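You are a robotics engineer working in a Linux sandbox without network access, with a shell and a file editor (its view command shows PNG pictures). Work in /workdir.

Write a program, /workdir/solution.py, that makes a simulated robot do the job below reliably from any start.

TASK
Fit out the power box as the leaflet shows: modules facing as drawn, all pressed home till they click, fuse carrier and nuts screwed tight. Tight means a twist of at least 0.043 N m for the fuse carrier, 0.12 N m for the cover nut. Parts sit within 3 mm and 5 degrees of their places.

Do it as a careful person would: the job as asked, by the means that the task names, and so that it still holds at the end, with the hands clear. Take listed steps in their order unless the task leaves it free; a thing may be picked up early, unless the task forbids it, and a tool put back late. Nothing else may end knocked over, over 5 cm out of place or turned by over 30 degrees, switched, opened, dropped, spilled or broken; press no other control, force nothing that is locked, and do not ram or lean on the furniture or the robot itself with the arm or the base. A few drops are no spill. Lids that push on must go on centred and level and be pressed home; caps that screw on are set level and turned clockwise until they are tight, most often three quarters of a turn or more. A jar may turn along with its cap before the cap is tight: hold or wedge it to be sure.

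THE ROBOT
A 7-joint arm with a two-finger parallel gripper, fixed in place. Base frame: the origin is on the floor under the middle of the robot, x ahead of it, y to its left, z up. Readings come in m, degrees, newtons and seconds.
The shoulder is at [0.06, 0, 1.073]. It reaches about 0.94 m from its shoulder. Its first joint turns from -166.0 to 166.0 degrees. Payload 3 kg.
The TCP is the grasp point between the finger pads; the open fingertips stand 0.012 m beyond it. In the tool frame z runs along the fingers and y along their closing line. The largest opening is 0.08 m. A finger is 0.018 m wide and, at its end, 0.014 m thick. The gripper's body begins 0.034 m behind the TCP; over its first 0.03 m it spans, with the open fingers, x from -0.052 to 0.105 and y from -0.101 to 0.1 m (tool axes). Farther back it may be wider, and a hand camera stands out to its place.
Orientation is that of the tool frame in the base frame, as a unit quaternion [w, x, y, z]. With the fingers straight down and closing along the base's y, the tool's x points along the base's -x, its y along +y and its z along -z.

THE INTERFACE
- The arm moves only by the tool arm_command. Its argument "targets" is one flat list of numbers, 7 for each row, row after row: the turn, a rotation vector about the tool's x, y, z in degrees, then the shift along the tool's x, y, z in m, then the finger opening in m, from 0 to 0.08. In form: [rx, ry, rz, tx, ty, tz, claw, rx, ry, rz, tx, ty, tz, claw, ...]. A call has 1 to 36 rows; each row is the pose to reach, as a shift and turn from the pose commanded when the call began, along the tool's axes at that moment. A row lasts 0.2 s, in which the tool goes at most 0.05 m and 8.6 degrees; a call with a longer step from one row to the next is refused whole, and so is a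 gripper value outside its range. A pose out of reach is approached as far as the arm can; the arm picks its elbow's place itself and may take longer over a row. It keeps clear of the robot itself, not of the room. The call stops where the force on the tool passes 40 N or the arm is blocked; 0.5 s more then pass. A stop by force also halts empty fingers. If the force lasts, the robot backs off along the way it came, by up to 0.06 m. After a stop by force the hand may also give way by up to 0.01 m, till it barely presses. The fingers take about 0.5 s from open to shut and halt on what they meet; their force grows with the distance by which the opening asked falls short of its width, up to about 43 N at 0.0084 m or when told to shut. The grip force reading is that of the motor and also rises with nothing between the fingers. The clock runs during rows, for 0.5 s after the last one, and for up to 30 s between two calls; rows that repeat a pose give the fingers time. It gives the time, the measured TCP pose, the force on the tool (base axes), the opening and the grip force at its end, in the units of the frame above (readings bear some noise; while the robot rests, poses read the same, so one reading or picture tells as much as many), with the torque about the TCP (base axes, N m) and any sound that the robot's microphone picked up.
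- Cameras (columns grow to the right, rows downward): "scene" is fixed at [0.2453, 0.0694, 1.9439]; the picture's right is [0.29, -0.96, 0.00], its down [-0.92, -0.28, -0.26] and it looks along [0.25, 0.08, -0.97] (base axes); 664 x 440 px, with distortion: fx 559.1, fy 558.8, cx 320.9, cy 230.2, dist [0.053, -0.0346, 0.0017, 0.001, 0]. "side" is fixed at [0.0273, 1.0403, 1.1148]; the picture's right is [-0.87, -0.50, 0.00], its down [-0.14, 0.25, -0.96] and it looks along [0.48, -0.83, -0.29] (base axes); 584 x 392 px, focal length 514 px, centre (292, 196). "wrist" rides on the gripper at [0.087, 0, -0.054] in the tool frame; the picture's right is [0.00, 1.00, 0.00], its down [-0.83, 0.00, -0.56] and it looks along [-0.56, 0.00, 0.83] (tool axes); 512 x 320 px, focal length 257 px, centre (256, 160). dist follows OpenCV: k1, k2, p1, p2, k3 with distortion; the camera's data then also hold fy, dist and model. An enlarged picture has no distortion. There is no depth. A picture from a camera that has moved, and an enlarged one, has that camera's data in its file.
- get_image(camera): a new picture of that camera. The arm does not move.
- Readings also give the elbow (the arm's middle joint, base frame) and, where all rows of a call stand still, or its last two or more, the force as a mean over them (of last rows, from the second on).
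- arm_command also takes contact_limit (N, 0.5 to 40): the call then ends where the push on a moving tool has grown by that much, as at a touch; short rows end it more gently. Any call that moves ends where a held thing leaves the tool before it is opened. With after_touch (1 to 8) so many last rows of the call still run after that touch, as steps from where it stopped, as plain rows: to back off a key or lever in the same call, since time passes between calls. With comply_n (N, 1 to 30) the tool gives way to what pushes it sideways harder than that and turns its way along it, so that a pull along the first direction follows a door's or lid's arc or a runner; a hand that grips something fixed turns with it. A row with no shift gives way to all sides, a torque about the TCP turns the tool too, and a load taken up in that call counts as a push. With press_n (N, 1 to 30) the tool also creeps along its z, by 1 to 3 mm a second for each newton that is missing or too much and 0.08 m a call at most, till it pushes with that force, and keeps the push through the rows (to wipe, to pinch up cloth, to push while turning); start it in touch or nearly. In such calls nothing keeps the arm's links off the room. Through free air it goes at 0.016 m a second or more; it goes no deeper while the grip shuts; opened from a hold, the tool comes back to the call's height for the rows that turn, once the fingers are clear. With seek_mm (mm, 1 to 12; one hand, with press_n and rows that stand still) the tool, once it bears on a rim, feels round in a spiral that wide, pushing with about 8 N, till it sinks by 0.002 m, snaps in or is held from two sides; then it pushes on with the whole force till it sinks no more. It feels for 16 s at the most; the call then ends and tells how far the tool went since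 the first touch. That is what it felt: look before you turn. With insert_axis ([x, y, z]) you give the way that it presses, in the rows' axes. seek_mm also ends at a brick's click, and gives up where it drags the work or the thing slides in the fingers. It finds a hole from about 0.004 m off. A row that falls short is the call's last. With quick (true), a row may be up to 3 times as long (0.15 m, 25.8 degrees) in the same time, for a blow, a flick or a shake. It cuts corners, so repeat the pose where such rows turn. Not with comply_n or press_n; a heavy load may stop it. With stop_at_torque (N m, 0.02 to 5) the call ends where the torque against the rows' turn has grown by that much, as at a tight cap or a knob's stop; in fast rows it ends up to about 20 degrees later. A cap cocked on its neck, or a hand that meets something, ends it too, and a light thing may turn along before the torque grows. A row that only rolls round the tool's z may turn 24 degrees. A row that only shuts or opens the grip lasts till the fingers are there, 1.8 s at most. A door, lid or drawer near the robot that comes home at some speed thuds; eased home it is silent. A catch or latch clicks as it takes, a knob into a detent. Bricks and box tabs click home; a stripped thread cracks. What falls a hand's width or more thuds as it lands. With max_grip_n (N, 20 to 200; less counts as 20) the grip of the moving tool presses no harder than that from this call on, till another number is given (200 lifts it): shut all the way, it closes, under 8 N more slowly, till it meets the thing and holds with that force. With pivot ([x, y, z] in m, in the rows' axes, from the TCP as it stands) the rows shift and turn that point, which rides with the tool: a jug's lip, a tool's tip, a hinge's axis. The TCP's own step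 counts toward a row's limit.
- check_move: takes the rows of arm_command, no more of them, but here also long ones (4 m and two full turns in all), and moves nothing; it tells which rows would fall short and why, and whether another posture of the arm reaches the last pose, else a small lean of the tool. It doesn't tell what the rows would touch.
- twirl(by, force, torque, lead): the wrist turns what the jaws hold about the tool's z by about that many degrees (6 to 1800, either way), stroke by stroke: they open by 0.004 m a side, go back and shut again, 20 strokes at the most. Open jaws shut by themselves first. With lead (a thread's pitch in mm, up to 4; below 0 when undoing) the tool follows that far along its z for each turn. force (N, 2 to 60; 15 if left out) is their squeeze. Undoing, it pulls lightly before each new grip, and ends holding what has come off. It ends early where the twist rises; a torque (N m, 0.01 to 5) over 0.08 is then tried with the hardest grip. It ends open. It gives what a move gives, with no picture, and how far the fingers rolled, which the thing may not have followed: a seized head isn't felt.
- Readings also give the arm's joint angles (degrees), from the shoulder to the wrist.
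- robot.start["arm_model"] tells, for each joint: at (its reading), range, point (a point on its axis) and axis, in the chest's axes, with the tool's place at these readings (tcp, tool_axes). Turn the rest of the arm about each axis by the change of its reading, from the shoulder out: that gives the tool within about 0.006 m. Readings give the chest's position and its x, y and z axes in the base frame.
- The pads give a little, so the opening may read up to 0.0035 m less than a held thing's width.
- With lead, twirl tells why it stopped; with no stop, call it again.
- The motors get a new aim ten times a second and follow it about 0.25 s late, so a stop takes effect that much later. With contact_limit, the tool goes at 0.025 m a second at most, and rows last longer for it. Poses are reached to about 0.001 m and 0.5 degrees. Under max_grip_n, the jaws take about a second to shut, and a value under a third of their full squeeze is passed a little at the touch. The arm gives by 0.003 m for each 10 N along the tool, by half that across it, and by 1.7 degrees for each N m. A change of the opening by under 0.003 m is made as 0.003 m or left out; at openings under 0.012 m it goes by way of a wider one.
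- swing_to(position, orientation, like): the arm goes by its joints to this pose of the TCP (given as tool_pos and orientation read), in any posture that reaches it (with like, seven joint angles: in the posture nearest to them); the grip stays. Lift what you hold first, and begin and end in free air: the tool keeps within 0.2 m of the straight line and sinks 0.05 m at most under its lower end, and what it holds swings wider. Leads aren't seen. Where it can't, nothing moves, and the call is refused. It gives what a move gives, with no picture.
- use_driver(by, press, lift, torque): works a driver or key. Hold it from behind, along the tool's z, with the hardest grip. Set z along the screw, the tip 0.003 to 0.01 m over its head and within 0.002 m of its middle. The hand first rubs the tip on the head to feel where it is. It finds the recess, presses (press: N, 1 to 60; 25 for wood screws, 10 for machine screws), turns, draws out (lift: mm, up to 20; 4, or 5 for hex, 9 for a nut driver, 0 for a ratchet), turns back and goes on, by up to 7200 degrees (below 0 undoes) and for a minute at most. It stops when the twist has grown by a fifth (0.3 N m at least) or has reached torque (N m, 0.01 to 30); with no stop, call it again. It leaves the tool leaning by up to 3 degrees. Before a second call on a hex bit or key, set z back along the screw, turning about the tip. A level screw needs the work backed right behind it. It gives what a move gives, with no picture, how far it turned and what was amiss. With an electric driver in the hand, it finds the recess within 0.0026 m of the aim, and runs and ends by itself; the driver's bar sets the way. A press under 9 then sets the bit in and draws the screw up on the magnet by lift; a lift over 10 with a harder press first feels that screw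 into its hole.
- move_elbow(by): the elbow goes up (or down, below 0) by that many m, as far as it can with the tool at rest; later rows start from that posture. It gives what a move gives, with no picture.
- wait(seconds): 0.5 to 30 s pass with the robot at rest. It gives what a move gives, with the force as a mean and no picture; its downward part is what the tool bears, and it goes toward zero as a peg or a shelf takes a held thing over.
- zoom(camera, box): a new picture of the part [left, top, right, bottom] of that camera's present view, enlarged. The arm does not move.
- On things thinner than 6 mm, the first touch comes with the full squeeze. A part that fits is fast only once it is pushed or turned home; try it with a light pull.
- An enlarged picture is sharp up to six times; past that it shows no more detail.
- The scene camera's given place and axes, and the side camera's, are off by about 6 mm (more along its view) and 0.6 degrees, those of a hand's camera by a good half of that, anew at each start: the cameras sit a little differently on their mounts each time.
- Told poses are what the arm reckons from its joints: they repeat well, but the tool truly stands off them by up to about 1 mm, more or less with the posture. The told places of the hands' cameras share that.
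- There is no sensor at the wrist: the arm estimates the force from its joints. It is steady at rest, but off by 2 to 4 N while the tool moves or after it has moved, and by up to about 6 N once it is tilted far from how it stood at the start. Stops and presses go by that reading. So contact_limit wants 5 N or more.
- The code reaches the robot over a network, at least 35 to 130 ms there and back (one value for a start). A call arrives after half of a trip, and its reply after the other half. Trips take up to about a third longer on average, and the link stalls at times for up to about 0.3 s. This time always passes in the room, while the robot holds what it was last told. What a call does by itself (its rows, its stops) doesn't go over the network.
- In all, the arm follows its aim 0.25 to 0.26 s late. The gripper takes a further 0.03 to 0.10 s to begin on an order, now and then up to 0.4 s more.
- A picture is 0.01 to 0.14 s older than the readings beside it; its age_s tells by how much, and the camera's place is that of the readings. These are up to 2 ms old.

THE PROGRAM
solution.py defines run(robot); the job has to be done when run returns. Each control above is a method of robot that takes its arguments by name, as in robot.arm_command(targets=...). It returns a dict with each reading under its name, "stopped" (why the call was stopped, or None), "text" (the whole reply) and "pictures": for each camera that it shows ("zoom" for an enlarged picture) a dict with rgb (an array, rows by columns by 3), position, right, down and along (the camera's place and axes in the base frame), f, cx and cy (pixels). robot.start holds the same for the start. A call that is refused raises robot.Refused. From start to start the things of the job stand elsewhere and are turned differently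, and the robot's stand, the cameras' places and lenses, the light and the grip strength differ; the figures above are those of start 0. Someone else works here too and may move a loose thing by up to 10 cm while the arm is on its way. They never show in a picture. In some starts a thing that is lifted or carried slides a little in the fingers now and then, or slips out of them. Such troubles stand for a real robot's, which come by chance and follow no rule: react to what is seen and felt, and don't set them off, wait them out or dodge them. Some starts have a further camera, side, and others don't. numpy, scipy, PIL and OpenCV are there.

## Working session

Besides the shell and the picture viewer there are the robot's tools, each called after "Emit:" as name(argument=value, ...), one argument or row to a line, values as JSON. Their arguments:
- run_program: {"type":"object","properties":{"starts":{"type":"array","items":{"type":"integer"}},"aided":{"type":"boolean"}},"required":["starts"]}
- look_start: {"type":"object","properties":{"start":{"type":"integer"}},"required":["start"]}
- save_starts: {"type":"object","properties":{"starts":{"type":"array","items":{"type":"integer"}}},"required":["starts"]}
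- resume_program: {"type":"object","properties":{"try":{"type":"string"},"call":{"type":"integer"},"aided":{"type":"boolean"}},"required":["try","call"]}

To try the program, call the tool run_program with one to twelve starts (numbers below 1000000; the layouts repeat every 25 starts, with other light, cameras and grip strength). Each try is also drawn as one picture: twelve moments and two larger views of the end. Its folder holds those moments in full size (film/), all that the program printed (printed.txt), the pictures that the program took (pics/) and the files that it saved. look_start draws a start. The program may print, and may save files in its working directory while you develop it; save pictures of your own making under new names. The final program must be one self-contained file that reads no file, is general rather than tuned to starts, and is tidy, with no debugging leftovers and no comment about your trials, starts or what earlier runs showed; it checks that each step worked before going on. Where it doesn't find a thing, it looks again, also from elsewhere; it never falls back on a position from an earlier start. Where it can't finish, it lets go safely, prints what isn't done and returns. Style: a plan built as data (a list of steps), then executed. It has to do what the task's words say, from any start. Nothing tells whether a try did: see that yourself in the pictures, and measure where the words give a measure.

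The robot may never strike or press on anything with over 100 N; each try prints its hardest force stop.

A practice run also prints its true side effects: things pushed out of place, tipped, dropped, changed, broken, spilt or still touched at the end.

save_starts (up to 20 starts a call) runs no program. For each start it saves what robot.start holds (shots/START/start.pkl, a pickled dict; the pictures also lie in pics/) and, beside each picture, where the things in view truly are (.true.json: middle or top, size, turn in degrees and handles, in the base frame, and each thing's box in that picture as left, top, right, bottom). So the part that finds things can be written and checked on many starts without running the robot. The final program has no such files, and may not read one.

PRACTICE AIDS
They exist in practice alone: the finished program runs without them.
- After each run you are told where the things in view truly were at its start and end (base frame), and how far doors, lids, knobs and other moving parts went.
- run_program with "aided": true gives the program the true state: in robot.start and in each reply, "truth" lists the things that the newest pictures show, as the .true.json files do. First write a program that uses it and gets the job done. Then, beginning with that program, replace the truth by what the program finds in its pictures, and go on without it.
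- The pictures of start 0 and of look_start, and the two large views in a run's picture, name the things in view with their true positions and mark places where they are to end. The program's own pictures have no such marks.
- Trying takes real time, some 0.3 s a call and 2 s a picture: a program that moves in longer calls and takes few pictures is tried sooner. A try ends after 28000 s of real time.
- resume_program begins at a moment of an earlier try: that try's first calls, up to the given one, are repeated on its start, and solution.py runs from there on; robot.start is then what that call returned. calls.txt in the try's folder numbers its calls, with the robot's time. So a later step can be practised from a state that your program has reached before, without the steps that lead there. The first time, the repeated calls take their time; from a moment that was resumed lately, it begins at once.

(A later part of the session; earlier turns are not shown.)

View /workdir/v/a.png

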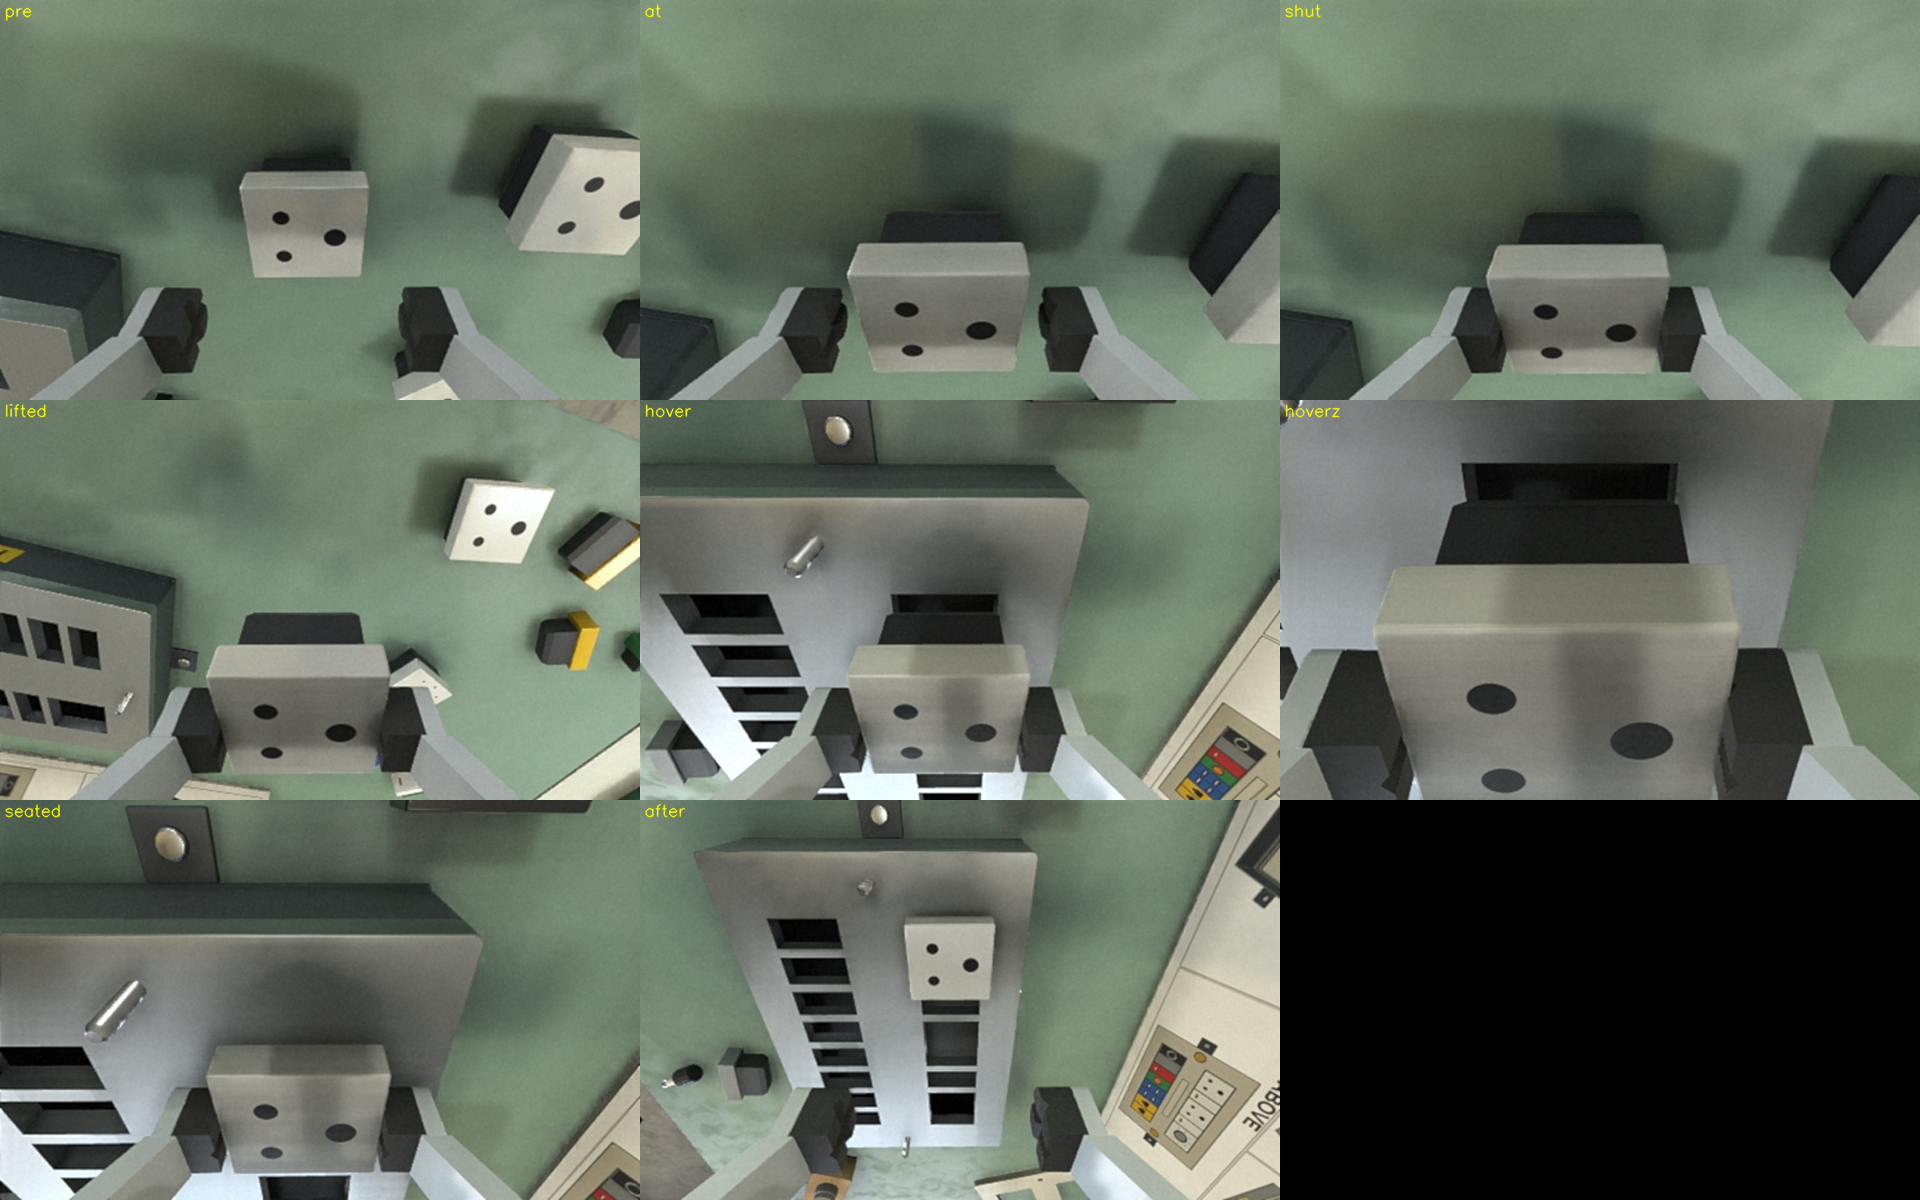

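```bash
cd /workdir; ls; ls dev runs; cat dev/base.py
```

```text
dev
pics
runs
shots
solution.py
start0
v
dev:
base.py
cal0.pkl
kin_test.py
m1.py
m2.py
m3.py
m4.py
m5.py
m6.py
mont.py
tools.py
vis.py

runs:
003_start0
004_start0
005_start0
006_start0
007_start0
import pickle, time
import cv2
import numpy as np
from scipy.spatial.transform import Rotation


def turn(axis, degrees):
    a = np.radians(np.asarray(degrees, float))
    i, j = (axis + 1) % 3, (axis + 2) % 3
    T = np.zeros(a.shape + (4, 4)) + np.eye(4)
    T[..., i, i] = T[..., j, j] = np.cos(a)
    T[..., j, i], T[..., i, j] = np.sin(a), -np.sin(a)
    return T

def Rx(d): return turn(0, d)
def Ry(d): return turn(1, d)
def Rz(d): return turn(2, d)

def shift(*xyz):
    v = np.stack(np.broadcast_arrays(*xyz), -1) if len(xyz) == 3 else np.asarray(xyz[0], float)
    T = np.zeros(v.shape[:-1] + (4, 4)) + np.eye(4)
    T[..., :3, 3] = v
    return T

inv = np.linalg.inv
def apply(T, pts): return np.asarray(pts) @ T[:3, :3].T + T[:3, 3]
def rotvec(T): return Rotation.from_matrix(T[..., :3, :3]).as_rotvec()
def motion(x):
    T = shift(x[:3]); T[:3, :3] = Rotation.from_rotvec(x[3:]).as_matrix(); return T
def blend(A, B, s):
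    D = inv(A) @ B
    return A @ motion(s * np.r_[D[:3, 3], rotvec(D)])
def read_pose(r):
    w, x, y, z = r['orientation']
    T = shift(r['tool_pos']); T[:3, :3] = Rotation.from_quat([x, y, z, w]).as_matrix(); return T
DOWN = Ry(180)

SHOULDER = np.array([0.06, 0.0, 1.073])
LINKS = [(0, 0, 0), (0, 0, -90), (0, .316, 90), (.0825, 0, 90), (-.0825, .384, -90), (0, 0, 90), (.088, 0, 90)]
SIGN, ZERO = np.array([1, 1, 1, -1, 1, -1, 1]), np.array([0, 0, 0, 0, 0, 180, 45])
LIMITS = np.array([[-164, 164], [-99, 99], [-164, 164], [6, 174], [-164, 164], [-33, 179], [-209, 119]])
FLANGE = shift(0, 0, .207) @ Rz(135)

def link_frames(joints):
    q = np.asarray(joints) * SIGN + ZERO
    frames, T = [], shift(SHOULDER)
    for i, (a, d, twist) in enumerate(LINKS):
        T = T @ (shift(a, 0, 0) @ Rx(twist) @ shift(0, 0, d)) @ Rz(q[..., i])
        frames.append(T)
    return np.stack(frames + [T @ FLANGE], -3)

def postures(T, margin=4):
    q7 = np.arange(-160, 161, 1.5)
    F6 = T @ inv(FLANGE) @ Rz(-q7) @ Rx(-90) @ shift(-.088, 0, 0)
    v = np.einsum('nij,ni->nj', F6[:, :3, :3], F6[:, :3, 3] - SHOULDER)
    upper, fore = np.hypot(.316, .0825), np.hypot(.384, .0825)
    bend = ((v ** 2).sum(1) - upper ** 2 - fore ** 2) / (2 * upper * fore)
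    q4 = -np.arctan2(.0825, .316) - np.arctan2(.0825, .384) - np.arccos(np.clip(bend, -1, 1))
    a = .0825 * np.cos(q4) + .316 * np.sin(q4) - .0825
    b = .316 * np.cos(q4) - .0825 * np.sin(q4) + .384
    i = np.tile(np.flatnonzero((abs(bend) < 1) & (abs(v[:, 2]) < abs(a))), 2)
    q5 = np.arcsin(v[i, 2] / a[i])
    q5[len(i) // 2:] = np.pi - q5[len(i) // 2:]
    q6 = np.arctan2(b[i], a[i] * np.cos(q5)) - np.arctan2(v[i, 1], v[i, 0])
    q4, q5, q6 = np.degrees([q4[i], q5, q6])
    F3 = F6[i] @ Rz(-q6) @ Rx(-90) @ Rz(-q5) @ Rx(90) @ Rz(-q4) @ Rx(-90)
    q1, q2, q3 = np.degrees([np.arctan2(F3[:, 1, 2], F3[:, 0, 2]), np.arccos(np.clip(F3[:, 2, 2], -1, 1)), np.arctan2(F3[:, 2, 1], -F3[:, 2, 0])])
    q = np.vstack([np.c_[q1, q2, q3, q4, q5, q6, q7[i]], np.c_[q1 + 180, -q2, q3 + 180, q4, q5, q6, q7[i]]])
    mid = LIMITS.mean(1)
    joints = ((q - ZERO) * SIGN - mid + 180) % 360 - 180 + mid
    return joints[((joints > LIMITS[:, 0] + margin) & (joints < LIMITS[:, 1] - margin)).all(1)]

def strain(joints):
    x = (joints - LIMITS.mean(1)) / (np.ptp(LIMITS, axis=1) / 2)
    return (x ** 8).sum(-1) + 2 * x[..., 2] ** 2 + x[..., 4] ** 2

def posture(T, like=None):
    J = postures(T)
    if not len(J): return None
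    return J[np.argmin(strain(J) if like is None else ((J - like) ** 2).sum(1))]

class Arm:
    def __init__(s, robot):
        s.r = robot; s.last = robot.start
        s.T = read_pose(s.last); s.w = s.last['width']
    @property
    def meas(s): return read_pose(s.last)
    @property
    def joints(s): return np.array(s.last['joint angles'])
    def rows(s, poses, **kw):
        t = []
        for T, w in poses:
            D = inv(s.T) @ T
            t += list(np.degrees(rotvec(D))) + list(D[:3, 3]) + [w]
        r = s.last = s.r.arm_command(targets=[float(x) for x in t], **kw)
        s.T, s.w = poses[-1]
        first = r['text'].split('\n')[0]
        if not first.startswith('time'): print('   >', r['text'][:r['text'].find('time:')].strip(), '| stopped' if r['stopped'] else '')
        if r['stopped'] or kw.get('press_n') or kw.get('comply_n') or np.linalg.norm(s.meas[:3,3]-s.T[:3,3])>0.015:
            s.T = s.meas
        return r
    def move(s, T=None, w=None, step=0.045, astep=8, hold=0, **kw):
        T = s.T if T is None else T; w = s.w if w is None else w
        D = inv(s.T) @ T
        n = int(max(1, np.ceil(np.linalg.norm(D[:3, 3]) / step), np.ceil(np.degrees(np.linalg.norm(rotvec(D))) / astep)))
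        poses = [(blend(s.T, T, k / n), w) for k in range(1, n + 1)]
        poses += [poses[-1]] * hold
        for i in range(0, len(poses), 36):
            r = s.rows(poses[i:i + 36], **kw)
            if r['stopped']: break
        return r
    def swing(s, T, j=None):
        j = posture(T) if j is None else j
        x, y, z, w = Rotation.from_matrix(T[:3, :3]).as_quat()
        t0 = s.last['time']; t1=time.time()
        r = s.last = s.r.swing_to(position=T[:3, 3].tolist(), orientation=[w, x, y, z], like=[float(v) for v in j])
        s.T = T
        print('swing', np.round(j).tolist(), 'dj', np.round(s.joints - j, 1).tolist(), 'err', np.round((s.meas - T)[:3, 3] * 1000, 1), 'dt %.1f real %.1f'%(r['time']-t0,time.time()-t1), r['text'][:r['text'].find('time:')].strip())
        return r
    def pic(s, cam='wrist', box=None, name=None):
        r = s.r.get_image(camera=cam) if box is None else s.r.zoom(camera=cam, box=[float(b) for b in box])
        p = dict(r['pictures']['zoom' if box is not None else cam])
        p['tool'] = s.meas; p['cmd'] = s.T; p['cam'] = cam; p['width']=s.last['width']; p['joints']=s.joints
        p['truth'] = r.get('truth')
        if name:
            pickle.dump(p, open(name + '.pkl', 'wb')); cv2.imwrite(name + '.png', p['rgb'][:, :, ::-1])
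        return p

CAMP = np.array([0.087, 0, -0.054]); CAMZ = np.array([-0.562, 0, 0.827])
def look(a, pt, yaw, pitch=0, d=0.2, zoom=3, name=None):
    T = shift(pt) @ Rz(yaw) @ DOWN @ Ry(pitch) @ shift(-CAMP - d * CAMZ)
    up = shift(0, 0, max(0, 0.98 - T[2, 3])) @ T
    j = posture(T)
    if j is None or posture(up, j) is None: print(name, 'unreachable'); return
    try: a.swing(up, posture(up, j))
    except a.r.Refused as e: print(name, 'refused', e); return
    r = a.move(T, hold=2)
    w, h = 256 / zoom, 160 / zoom
    p = a.pic(box=[256 - w, 160 - h, 256 + w, 160 + h] if zoom > 1 else None, name=name)
    a.move(up)
    return p

def brief(r, tag=''):
    t = r['text']
    extra = [l for l in t.split('\n') if not l.startswith(('time','tool_pos','orientation','wrist_','width','grip_force','joint','elbow','chest'))]
    print(tag, 't=%.1f'%r['time'], np.round(np.array(r['tool_pos'])*1000,1).tolist(), 'F',r['wrist_force'], 'T',r['wrist_torque'], 'w',r['width'], 'g',r['grip_force'], extra, [k for k in r if k not in ('stopped','text','time','tool_pos','orientation','wrist_force','wrist_torque','width','grip_force','joint angles','elbow',"joints allow a turn about the tool's z of",'chest position','chest axes','pictures','truth')])
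def up(h): return shift(0,0,h)
```

```bash
cd /workdir; cat dev/vis.py; cat dev/tools.py; cat dev/mont.py
```

```text
class View:
    def __init__(self, picture, mount=np.eye(4)):
        self.rgb = picture["rgb"]
        self.f, self.centre = picture["f"], np.array([picture["cx"], picture["cy"]]) - 0.5
        self.told = shift(picture["position"])
        self.told[:3, :3] = Rotation.from_matrix(np.c_[picture["right"], picture["down"], picture["along"]]).as_matrix()
        self.pose = self.told @ mount
        self.image = cv2.GaussianBlur(np.sqrt(self.rgb.astype(np.float32) + 8), (0, 0), 0.8)

    def project(self, points):
        p = apply(inv(self.pose), points)
        return p[..., :2] / np.maximum(p[..., 2:], 1e-3) * self.f + self.centre

    def ground(self, pixels, z):
        xy = (np.asarray(pixels, float) - self.centre) / self.f
        rays = np.concatenate([xy, np.ones_like(xy[..., :1])], -1) @ self.pose[:3, :3].T
        return self.pose[:3, 3] + rays * (z - self.pose[2, 3]) / rays[..., 2:]

    def inside(self, pixels, border=1):
        return ((pixels > border) & (pixels < np.array(self.rgb.shape[1::-1]) - 1 - border)).all(-1)


def sample(image, pixels):
    p = np.asarray(pixels, np.float32)
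    flat = p.reshape(len(p), -1, 2)
    return cv2.remap(image, flat, None, cv2.INTER_LINEAR, borderMode=cv2.BORDER_REPLICATE).reshape(p.shape[:-1] + image.shape[2:])

def unit(v): return v / (np.linalg.norm(v, axis=-1, keepdims=True) + 1e-12)

def rect(w, l, z, x=0, y=0):
    return np.array([[x + a * w / 2, y + b * l / 2, z] for a, b in ((-1, -1), (1, -1), (1, 1), (-1, 1))])

def disc(d, z, x=0, y=0, n=24):
    a = np.arange(n) * 2 * np.pi / n
    return np.c_[x + d / 2 * np.cos(a), y + d / 2 * np.sin(a), np.full(n, z)]

class Solid:
    """A convex piece lofted through rings (mm, bottom first); a single ring is a flat marking."""
    def __init__(self, paint, *rings, rounding=0.0):
        self.paint, self.rounding = paint, rounding / 1000
        rings = np.array(rings, float) / 1000
        self.points = rings.reshape(-1, 3)
        ahead = np.roll(rings, -1, 1)
        caps = unit(np.cross(rings[[0, -1], 1] - rings[[0, -1], 0], rings[[0, -1], 2] - rings[[0, -1], 1]))
        n = rings.shape[1]
        self.flat = len(rings) == 1
        sides = unit(np.cross(ahead[:-1] - rings[:-1], rings[1:] - rings[:-1]))
        bands = np.concatenate([np.tile(caps[0] if self.flat else -caps[0], (1, n, 1)), sides, np.tile(caps[1], (1, n, 1))])
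        self.edges = np.concatenate([np.stack([rings, ahead, bands[:-1], bands[1:]], 2).reshape(-1, 4, 3),
                                     np.stack([rings[:-1], rings[1:], sides, np.roll(sides, 1, 1)], 2).reshape(-1, 4, 3)])
        self.normals = np.vstack([-caps[0], caps[1], sides.reshape(-1, 3)])
        self.offsets = (self.normals @ self.points.T).max(1) + self.rounding

    def hides(self, eye, points, slack=0.0004):
        gap = self.offsets - slack - self.normals @ eye
        rate = (points - eye) @ self.normals.T
        t = gap / np.where(abs(rate) < 1e-12, 1e-12, rate)
        enter, leave = np.where(rate < 0, t, 0).max(1), np.where(rate >= 0, t, 1).min(1)
        return enter < np.minimum(leave, 1)


def outline(solids, pose, view, screens=(), spacing=5):
    """Points on the visible edges of a model (its own frame), with their normals in the picture."""
    eye = apply(inv(pose), view.pose[:3, 3])
    points, along, tags = [], [], []
    for index, s in enumerate(solids):
        a, b, n1, n2 = s.edges.transpose(1, 0, 2)
        ray = unit(eye - a)
        f1, f2 = (n1 * ray).sum(1), (n2 * ray).sum(1)
        rim = (f1 > 0) != (f2 > 0)
        keep = rim | ((np.minimum(f1, f2) > 0.1) & (s.flat | ((n1 * n2).sum(1) < 0.6) & (s.rounding == 0)))
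        out = unit(np.where(rim[:, None], n1 * abs(f2)[:, None] + n2 * abs(f1)[:, None], n1 + n2)) * s.rounding
        length = np.linalg.norm(view.project(apply(pose, a)) - view.project(apply(pose, b)), axis=1)
        count = np.where(keep, np.clip(np.round(length / spacing), 1, 80), 0).astype(int)
        i = np.repeat(np.arange(len(a)), count)
        t = (np.arange(len(i)) - np.repeat(np.cumsum(count) - count, count) + 0.5) / count[i]
        points.append(a[i] + t[:, None] * (b - a)[i] + out[i])
        along.append(unit(b - a)[i])
        tags.append(np.c_[np.full(len(i), index), i, t, rim[i]])
    points, along, tags = np.vstack(points), np.vstack(along), np.vstack(tags)
    pixels = view.project(apply(pose, points))
    seen = view.inside(pixels, 3)
    for k, s in enumerate(solids):
        if not s.flat:
            seen &= ~s.hides(eye, points) | (tags[:, 0] == k)
    for s, where in screens:
        seen &= ~s.hides(apply(inv(where), view.pose[:3, 3]), apply(inv(where) @ pose, points))
    tangent = unit(view.project(apply(pose, points + 1e-4 * along)) - pixels)
    return points[seen], pixels[seen], (tangent[:, ::-1] * [1, -1])[seen], tags[seen]


def find_edges(view, pixels, normals, reach):
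    """The nearest clear colour step along each normal: its offset (px) and how clear it is (0 to 1)."""
    steps = np.arange(-int(reach) - 2, int(reach) + 3)
    line = pixels[:, None] + normals[:, None] * steps[:, None]
    side = (normals[:, ::-1] * [1.5, -1.5])[:, None]
    profile = (sample(view.image, line - side) + sample(view.image, line) + sample(view.image, line + side)) / 3
    slope = np.linalg.norm(profile[:, 2:] - profile[:, :-2], axis=2)
    left, mid, right = slope[:, :-2], slope[:, 1:-1], slope[:, 2:]
    clear = mid ** 2 / (mid ** 2 + 0.6 ** 2) * ((mid >= left) & (mid > right))
    k = (clear * np.sqrt(mid) * np.exp(-0.7 * (steps[2:-2] / reach) ** 2)).argmax(1)
    left, mid, right, clear = (v[np.arange(len(k)), k] for v in (left, mid, right, clear))
    return steps[2:-2][k] + np.clip(0.5 * (right - left) / np.maximum(2 * mid - left - right, 1e-6), -0.5, 0.5), clear


def refine(solids, pose, view, spread, reaches=(12, 8, 5, 3, 2), screens=()):
    """Fit a model's pose to the edges in a view. spread: how far each of its six freedoms may go."""
    start, x = pose, np.zeros(6)
    spread = np.asarray(spread, float)
    for reach in reaches:
        points, pixels, normals, _ = outline(solids, pose, view, screens)
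        if len(points) < 12:
            return pose, 0.0
        offset, clear = find_edges(view, pixels, normals, reach)
        J = np.stack([((view.project(apply(start @ motion(x + d), points)) - pixels) * normals).sum(1) / 1e-5 for d in np.eye(6) * 1e-5], 1)
        dx = np.zeros(6)
        for scale in (1, 0.6, 0.35, 0.25):
            w = clear / (1 + ((offset - J @ dx) / max(scale * reach, 0.6)) ** 2) ** 2 / 4
            dx = np.linalg.solve((J.T * w) @ J + np.diag(spread ** -2), (J.T * w) @ offset - x / spread ** 2)
        x += dx
        pose = start @ motion(x)
    return pose, float(np.mean(clear * (abs(offset - J @ dx) < 1.5)))
import sys, os, glob, json
sys.path.insert(0,'/workdir/dev')
from mont import mont
def load(f): return pickle.load(open(f,'rb'))
def draw(view, items, scale=2, screens=()):
    im = cv2.resize(view.rgb[:,:,::-1], None, fx=scale, fy=scale, interpolation=cv2.INTER_CUBIC)
    for solids, pose in items:
        _, px, _, _ = outline(solids, pose, view, screens, spacing=4)
        for p in (px+0.5)*scale-0.5: cv2.circle(im, tuple(np.round(p*16).astype(int)), 14, (255,0,255), -1, cv2.LINE_AA, 4)
    return im
def xyzy(T): return np.r_[np.round(T[:3,3]*1000,2), np.round(Rotation.from_matrix(T[:3,:3]).as_euler('ZYX',degrees=True),2)].tolist()
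np.set_printoptions(suppress=True, linewidth=200, precision=3)
from scipy.optimize import least_squares
def bundle(model, p, T, views, reaches=(10,6,4,3,2), free=None, prior=1.0, tspread=(.01,)*3+(.2,)*3):
    """fit shape parameters p (dict) + one pose + small per-view deviations"""
    names=list(free or p); p=dict(p); n=len(names); dev=np.zeros((len(views),3)); p0=dict(p); T0=T
    for reach in reaches:
        S=model(**p); obs=[]
        for v,d in zip(views,dev):
            Tv=shift(d)@T
            pts,px,nr,tags=outline(S,Tv,v); off,c=find_edges(v,px,nr,reach)
            E=[s.edges for s in S]
            base=np.array([E[int(a)][int(b),0]*(1-t)+E[int(a)][int(b),1]*t for a,b,t,_ in tags])
            rr=np.array([S[int(a)].rounding for a in tags[:,0]])
            obs.append((tags,px+nr*off[:,None],nr,c,(pts-base)/np.maximum(rr,1e-9)[:,None]))
        def res(x):
            S=model(**{**p,**dict(zip(names,x[:n]))}); r=[]
            E=np.concatenate([s.edges for s in S]); st=np.cumsum([0]+[len(s.edges) for s in S]); rr=np.array([s.rounding for s in S])
            for i,(v,(tags,px,nr,c,out)) in enumerate(zip(views,obs)):
                k=tags[:,0].astype(int); e=E[st[k]+tags[:,1].astype(int)]; P=e[:,0]+tags[:,2:3]*(e[:,1]-e[:,0])+out*rr[k][:,None]
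                r.append(((v.project(apply(shift(x[n+6+3*i:n+9+3*i])@T@motion(x[n:n+6]),P))-px)*nr).sum(1)*c)
            r=np.concatenate(r); s=max(reach/4,.5); r=r/np.sqrt(1+(r/s)**2)
            return np.r_[r,x[n+6:]/0.0003*2,(x[:n]-[p0[k] for k in names])/prior*.5,x[n:n+6]/np.array(tspread)]
        o=least_squares(res,np.r_[[p[k] for k in names],np.zeros(6),dev.ravel()],x_scale='jac',max_nfev=15)
        p.update(zip(names,o.x[:n].tolist())); T=T@motion(o.x[n:n+6]); dev=o.x[n+6:].reshape(-1,3)
    print({k:round(v,2) for k,v in p.items()}, xyzy(T), 'med %.2f'%np.median(abs(o.fun)), 'dev %.2f'%(abs(dev).max()*1000))
    return p,T,[shift(d)@T for d in dev]
import sys, cv2, numpy as np
def mont(files, out, cols=3, w=640):
    ims=[]
    for f in files:
        im = cv2.imread(f) if isinstance(f,str) else f
        im = cv2.resize(im,(w,int(round(im.shape[0]*w/im.shape[1]))),interpolation=cv2.INTER_CUBIC if w>im.shape[1] else cv2.INTER_AREA)
        if isinstance(f,str): cv2.putText(im,f.split('/')[-1][:-4],(4,16),0,0.55,(0,255,255),1,cv2.LINE_AA)
        ims.append(im)
    h=max(i.shape[0] for i in ims)
    ims=[np.pad(i,((0,h-i.shape[0]),(0,0),(0,0))) for i in ims]
    while len(ims)%cols: ims.append(ims[0]*0)
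    cv2.imwrite(out,np.vstack([np.hstack(ims[i:i+cols]) for i in range(0,len(ims),cols)]))
if __name__=='__main__':
    mont(sys.argv[3:], '/workdir/v/a.png', int(sys.argv[1]), int(sys.argv[2]))
```

```bash
cd /workdir; cat dev/m2.py; echo -------; cat dev/m5.py; echo -------; cat dev/m6.py; echo ------; tail -n 70 runs/007_start0/solution.py
```

```text
for f in ('base','vis','tools'): exec(open(f'/workdir/dev/{f}.py').read())
from scipy.optimize import least_squares
def boxmodel(p):
    pitch,sw,sl,row,W,L,bw=p
    S=[Solid('top',rect(W,L,0))]
    for i in range(8): S.append(Solid('slot',rect(sw,sl,0,(i-3.5)*pitch,-row)))
    for x,w in ((-3,bw),(-1.5,sw),(0,bw),(1.5,sw),(3,bw)): S.append(Solid('slot',rect(w,sl,0,x*pitch,row)))
    return S
views=[View(load(f'/workdir/runs/006_start0/box{k}.pkl')) for k in range(9)]
p=np.array([23.1,17,35.6,39.2,244,164,40.])
B=shift(.541,.096,.786)@Rz(-90)
def per_view(p,Bs,reaches):
    S=boxmodel(p); out=[]
    for v,B in zip(views,Bs):
        T,q=refine(S,B,v,[.01]*3+[.05]*3,reaches); out.append(T)
    return out
def init(v):
    S=boxmodel(p); best=None
    for dx in np.arange(-8,9,4):
        for dy in np.arange(-8,9,4):
            T,q=refine(S,B@shift(dx/1e3,dy/1e3,0),v,[.01]*3+[.02]*3,(5,3,2))
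            if best is None or q>best[0]: best=q,T
    return best
Bs=[]
for v in views:
    q,T=init(v); Bs.append(T); print(round(q,2),xyzy(T))
for it in range(3):
    S=boxmodel(p); obs=[]
    for v,T in zip(views,Bs):
        pts,px,n,tags=outline(S,T,v); off,c=find_edges(v,px,n,4 if it==0 else 2); obs.append((tags,px+n*off[:,None],n,c))
    def res(x):
        S=boxmodel(np.r_[23,x[:6]]); r=[]
        E=np.array([s.edges for s in S])
        for i,(v,T,(tags,px,n,c)) in enumerate(zip(views,Bs,obs)):
            e=E[tags[:,0].astype(int),tags[:,1].astype(int)]; P=e[:,0]+tags[:,2:3]*(e[:,1]-e[:,0])
            r.append(((v.project(apply(T@motion(x[6+6*i:12+6*i]),P))-px)*n).sum(1)*c)
        return np.concatenate(r)
    o=least_squares(res,np.r_[p[1:],np.zeros(6*len(views))],loss='cauchy',f_scale=0.4,x_scale='jac')
    p=np.r_[23,o.x[:6]]; Bs=[T@motion(o.x[6+6*i:12+6*i]) for i,T in enumerate(Bs)]; print(p,np.median(abs(o.fun)))
rel=[inv(v.pose)@T for v,T in zip(views,Bs)]
def he(x,fix):
    Bx=B@motion(x[6:12]); r=[]
    for v,C in zip(views,rel):
        C=C.copy(); C[:3,3]*=1+(0 if fix else x[12])
        D=inv(Bx)@v.told@motion(x[:6])@C; r+=list(D[:3,3]*1000)+list(rotvec(D)*250)
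    return np.array(r)
for fix in (0,1):
    o=least_squares(he,np.zeros(13),args=(fix,)); print('mount',o.x[:3]*1000,np.degrees(o.x[3:6]),'box',xyzy(B@motion(o.x[6:12])),'scale',o.x[12]); print(o.fun.reshape(-1,6))
pickle.dump((motion(o.x[:6]),B@motion(o.x[6:12])),open('/workdir/dev/cal0.pkl','wb'))
mont([draw(v,[(boxmodel(p),T)]) for v,T in zip(views,Bs)][:4],'/workdir/v/a.png',2,1000)
-------
src=open('/workdir/dev/m4.py').read(); exec(src[:src.index('def mod')])
def mod(w=22,l=45,h=12,r=1,bw=17,bl=36,d=20):
    return [Solid('plate',rect(w-2*r,l-2*r,r),rect(w-2*r,l-2*r,h-r),rounding=r),Solid('body',rect(bw-3.6,bl-3.6,-d),rect(bw,bl,4-d),rect(bw,bl,0))]
def peg(d,z0,z1,ch=1.5,cr=.8,x=0,y=0): return Solid('p',disc(d,z0,x,y),disc(d,z1-ch,x,y),disc(d-2*cr,z1,x,y))
def rocker(w,l,z0,z1,r=.6): 
    top=rect(w-2*r,l-2*r,0); top[:,2]=[z0-r,z0-r,z1-r,z1-r]
    return Solid('plate',rect(w-2*r,l-2*r,10),top,rounding=r)
def mark(w,l,y,z0,z1):
    m=rect(w,l,0,0,y); m[:,2]=(z0+z1)/2+(z1-z0)*m[:,1]/36+.1; return Solid('mark',m)
M={'blank':(lambda **k:mod(**k),{}),
'fuse':(lambda hd,**k:mod(**k)+[Solid('m',disc(hd,12))],dict(hd=9)),
'data':(lambda jw,jl,jy,nw,nl,ny,z,**k:mod(**k)+[Solid('m',rect(jw,jl,z,0,jy)),Solid('m',rect(nw,nl,z,0,ny))],dict(jw=13,jl=10,jy=2,nw=6,nl=4.5,ny=-5.2,z=12.1)),
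'charger':(lambda uw,ul,u1,u2,tw,tl,t1,t2,z,**k:mod(**k)+[Solid('m',rect(uw,ul,z,0,y)) for y in(u1,u2)]+[Solid('m',rect(tw,tl,z,0,y)) for y in(t1,t2)],dict(uw=13,ul=6,u1=8.5,u2=-8.5,tw=10,tl=2.4,t1=8.5,t2=-8.5,z=12.1)),
'main':(lambda rw,rl,z0,z1,mw,ml,my,**k:mod(**k)+[rocker(rw,rl,z0,z1),mark(mw,ml,my,z0,z1)],dict(rw=18,rl=36,z0=12.8,z1=15.8,mw=8,ml=3.2,my=-13.5)),
'lamp':(lambda pd,ph,ch,cr,**k:mod(**k)+[peg(pd,12,ph,ch,cr)],dict(pd=6,ph=18,ch=1.5,cr=.8)),
'socket':(lambda d1,y1,d2,x2,y2,z,**k:mod(**k)+[Solid('m',disc(d1,z,0,y1)),Solid('m',disc(d2,z,x2,y2)),Solid('m',disc(d2,z,-x2,y2))],dict(d1=8.6,y1=11,d2=6.4,x2=9.5,y2=-9,z=12.1)),
'dimmer':(lambda pd,ph,ch,cr,dd,dr,z,**k:mod(**k)+[peg(pd,12,ph,ch,cr)]+[Solid('m',disc(dd,z,dr*np.cos(a),dr*np.sin(a),8)) for a in np.radians(np.arange(-30,211,40))],dict(pd=6,ph=21,ch=1.5,cr=.8,dd=2,dr=18,z=12.1))}
M['switch']=M['main']
ims=[]
for nm,c,yaw,tilt,k in [('blank',[0.401,0.034,.7505],-12,81,0),('data',[0.426,0.528,.7505],-60,81,0),('charger',[.609,.433,.7505],-114,81,0),('fuse',[.631,.26,.751],90,90,3),('main',[.333,.564,.7505],72,81,2),('lamp',[.411,.612,.7505],23,81,0),('switch',[.624,.351,.7505],65,81,1),('socket',[.396,.306,.756],17,0,0),('dimmer',[.498,.424,.756],-27,0,1)]:
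    views=V(nm); fn,P=M[nm]; P=dict(w=22,l=45,h=12,r=1,bw=17,bl=36,d=20,**P)
    if tilt==0: P.update(w=45,bw=40)
    S=fn(**P); best=None
    for y in [yaw,yaw+180]:
     for fl in (0,180):
      for o in (.001,.002,.004):
        T=shift(c)@Rz(y)@Ry(tilt)@shift(0,0,o)@Rz(fl)
        T1,q=refine(S,T,views[k],[.002]*3+[.05]*3,(14,8,5,3))
        q=q+refine(S,T1,views[2],[.001]*3+[.01]*3,(8,5,3))[1]
        if best is None or q>best[0]: best=q,T1
    print(nm,round(best[0],2),end=' ')
    p,T,Ts=bundle(fn,P,best[1],views,prior=.3)
    ims.append(draw(views[k],[(fn(**p),Ts[k])]))
mont(ims,'/workdir/v/a.png',3,660)
-------
src=open('/workdir/dev/m4.py').read(); exec(src[:src.index('def mod')])
def lathe(*prof,paint='p',x=0,y=0): return Solid(paint,*[disc(d,z,x,y) for d,z in prof])
ims=[]
def go(nm,fn,P,T,vs=None,reaches=(14,10,6,4,3,2),**k):
    views=vs or V(nm); print(nm,end=' ')
    p,T,Ts=bundle(fn,P,T,views,reaches,**k)
    return p,T,Ts,views
def show(fn,p,Ts,views,ks):
    for k in ks: ims.append(draw(views[k],[(fn(**p),Ts[k])]))
# carrier
v=V('carrier')[0]
a=v.ground([[205,205],[155,15]],.748); print(a); d=a[0]-a[1]; yaw=np.degrees(np.arctan2(d[1],d[0]))
fn=lambda D,H,c,d,L,t,td:[lathe((D-2*c,0),(D,c),(D,H-c),(D-2*c,H)),lathe((td,-L),(d,t-L),(d,0))]
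p,T,Ts,vs=go('carrier',fn,dict(D=14.5,H=14,c=.6,d=5,L=19,t=1.5,td=3.5),shift(a[0])@Rz(yaw)@Ry(90)@shift(0,0,-.014),reaches=(25,18,12,8,5,3,2)); show(fn,p,Ts,vs,(0,1,2))
fn=lambda D,H,d2,h1,h2,d3:[lathe((D,0),(D,h1)),lathe((d2,h1),(d2,h2),(d3,H))]
up=(.01,.01,.002,.001,.001,.001)
p,T,Ts,vs=go('knob',fn,dict(D=23.5,H=16,d2=22,h1=10,h2=14,d3=14),shift(.441,-.129,.768),tspread=up); show(fn,p,Ts,vs,(0,2,4))
fn=lambda D,H,h1,h2,d2,d3:[lathe((D,0),(D,h1),(d2,h2),(d3,H))]
p,T,Ts,vs=go('knob',fn,dict(D=14,H=13,h1=9,h2=11.5,d2=11,d3=5),shift(.423,-.171,.768),tspread=up); show(fn,p,Ts,vs,(0,2,3))
v=V('nuts')[1]; a=v.ground([[157,182],[329,125],[488,70]],.778); print(a)
fn=lambda D,H,d2,h1,h2,d3,h3,d4:[lathe((D,0),(D,h1)),lathe((d2,h1),(d2,h2),(d4,h3),(d3,H))]
for i in (0,1):
    p,T,Ts,vs=go('nuts',fn,dict(D=17.5,H=16,d2=16,h1=10,h2=13,d3=6,h3=15,d4=12),shift(*a[i,:2],.768),tspread=up); show(fn,p,Ts,vs,(0,2,3) if i else ())
    if i==0: n0=T
c=(n0[:3,3]+[.441,-.129,.768])/2; d=n0[:3,3]-[.441,-.129,.768]; print(c,np.linalg.norm(d))
fn=lambda L,W,H,hd,hx:[Solid('w',rect(L-2,W-2,1-H),rect(L-2,W-2,-1),rounding=1),Solid('m',disc(hd,0,hx))]
p,T,Ts,vs=go('rack',fn,dict(L=226,W=42,H=28,hd=7,hx=0),shift(c)@Rz(np.degrees(np.arctan2(d[1],d[0]))),V('knob')+V('nuts'),prior=5); show(fn,p,Ts,vs,(1,2,6))
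fn=lambda W,L,t,ww,wl,wy,hx,hd,bl,bw,bh:[Solid('p',rect(W,L,0),rect(W,L,t)),Solid('m',rect(ww,wl,t,0,wy)),Solid('m',rect(ww,wl,t,0,-wy)),Solid('m',disc(hd,t,hx)),Solid('m',disc(hd,t,-hx)),Solid('h',rect(bl,bw,t),rect(bl,bw,bh))]
p,T,Ts,vs=go('cover',fn,dict(W=244,L=164,t=4,ww=186,wl=47,wy=39,hx=108,hd=7,bl=100,bw=12,bh=26),shift(.726,-.257,.74)@Rz(-70),prior=3,reaches=(8,6,4,3,2)); show(fn,p,Ts,vs,(0,2,3))
fn=lambda x,d,h,H:[lathe((d,0),(d,h-1),(d-1.5,h),x=s*x) for s in (1,-1)]+[Solid('b',rect(244,164,-H),rect(244,164,0))]
p,T,Ts,vs=go('box',fn,dict(x=108,d=5,h=14,H=45),B,tspread=(.0003,)*3+(.001,)*3,reaches=(6,4,3,2)); show(fn,p,Ts,vs,(0,2,7))
mont(ims,'/workdir/v/a.png',3,640)
------
        poses = [(blend(s.T, T, k / n), w) for k in range(1, n + 1)]
        poses += [poses[-1]] * hold
        for i in range(0, len(poses), 36):
            r = s.rows(poses[i:i + 36], **kw)
            if r['stopped']: break
        return r
    def swing(s, T, j=None):
        j = posture(T) if j is None else j
        x, y, z, w = Rotation.from_matrix(T[:3, :3]).as_quat()
        t0 = s.last['time']; t1=time.time()
        r = s.last = s.r.swing_to(position=T[:3, 3].tolist(), orientation=[w, x, y, z], like=[float(v) for v in j])
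        s.T = T
        print('swing', np.round(j).tolist(), 'dj', np.round(s.joints - j, 1).tolist(), 'err', np.round((s.meas - T)[:3, 3] * 1000, 1), 'dt %.1f real %.1f'%(r['time']-t0,time.time()-t1), r['text'][:r['text'].find('time:')].strip())
        return r
    def pic(s, cam='wrist', box=None, name=None):
        r = s.r.get_image(camera=cam) if box is None else s.r.zoom(camera=cam, box=[float(b) for b in box])
        p = dict(r['pictures']['zoom' if box is not None else cam])
        p['tool'] = s.meas; p['cmd'] = s.T; p['cam'] = cam; p['width']=s.last['width']; p['joints']=s.joints
        p['truth'] = r.get('truth')
        if name:
            pickle.dump(p, open(name + '.pkl', 'wb')); cv2.imwrite(name + '.png', p['rgb'][:, :, ::-1])
        return p

CAMP = np.array([0.087, 0, -0.054]); CAMZ = np.array([-0.562, 0, 0.827])
def look(a, pt, yaw, pitch=0, d=0.2, zoom=3, name=None):
    T = shift(pt) @ Rz(yaw) @ DOWN @ Ry(pitch) @ shift(-CAMP - d * CAMZ)
    up = shift(0, 0, max(0, 0.98 - T[2, 3])) @ T
    j = posture(T)
    if j is None or posture(up, j) is None: print(name, 'unreachable'); return
    try: a.swing(up, posture(up, j))
    except a.r.Refused as e: print(name, 'refused', e); return
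    r = a.move(T, hold=2)
    w, h = 256 / zoom, 160 / zoom
    p = a.pic(box=[256 - w, 160 - h, 256 + w, 160 + h] if zoom > 1 else None, name=name)
    a.move(up)
    return p

def brief(r, tag=''):
    t = r['text']
    extra = [l for l in t.split('\n') if not l.startswith(('time','tool_pos','orientation','wrist_','width','grip_force','joint','elbow','chest'))]
    print(tag, 't=%.1f'%r['time'], np.round(np.array(r['tool_pos'])*1000,1).tolist(), 'F',r['wrist_force'], 'T',r['wrist_torque'], 'w',r['width'], 'g',r['grip_force'], extra, [k for k in r if k not in ('stopped','text','time','tool_pos','orientation','wrist_force','wrist_torque','width','grip_force','joint angles','elbow',"joints allow a turn about the tool's z of",'chest position','chest axes','pictures','truth')])
def up(h): return shift(0,0,h)
def run(robot):
    a = Arm(robot)
    B=shift(.5429,.0994,.785)@Rz(-90)
    a.swing(shift(.4,0,1.05)@DOWN)
    for pitch,yaw in [(0,0),(-20,90),(-25,90),(-30,90),(-36,90),(45,-90),(52,-90),(58,-90),(64,-90),(70,-90)]:
        T=shift(.50,-.40,.74)@Rz(yaw)@DOWN@Ry(pitch)
        a.swing(up(.12)@T); a.move(up(.06)@T,w=0.045,hold=2)
        r=a.move(up(.0)@T,step=.004,contact_limit=6); brief(r,f'pitch {pitch}')
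        if pitch in (-30,58): a.pic('side',[250,120,400,220],f'tilt{pitch}')
        a.move(up(.12)@T)
    a.move(up(.25)@T)
    a.swing(shift(.4,0,1.05)@DOWN)
    M=shift(.396,.3055,.760)@Rz(17.07)
    G=shift(0,0,.0135)@DOWN
    a.swing(up(.12)@M@G); a.move(up(.04)@M@G,w=.06,hold=1); a.pic(name='pre')
    brief(a.move(M@G,step=.01,hold=2)); a.pic(name='at')
    brief(a.move(w=0.0,hold=2),'shut'); a.pic(name='shut')
    brief(a.move(up(.12)@M@G,hold=2)); a.pic(name='lifted')
    S=B@shift(-.069,.039,0)
    a.swing(up(.1)@S@G)
    brief(a.move(up(.026)@S@G,hold=3),'hover'); a.pic(name='hover'); a.pic(box=[128,130,384,290],name='hoverz')
    for z in [20,17,14,11,8,6,4,3,2,1,0,-1,-2,-3,-4,-5,-6]:
        r=a.move(up(z/1000)@S@G,hold=2); brief(r,f'z {z}')
        if 'click' in r['text']: break
    a.pic(name='seated')
    brief(a.move(w=.055,hold=1),'open')
    brief(a.move(up(.1)@S@G,hold=2)); a.pic(name='after')
    print([t for t in a.last['truth'] if 'socket' in t['name']])
```

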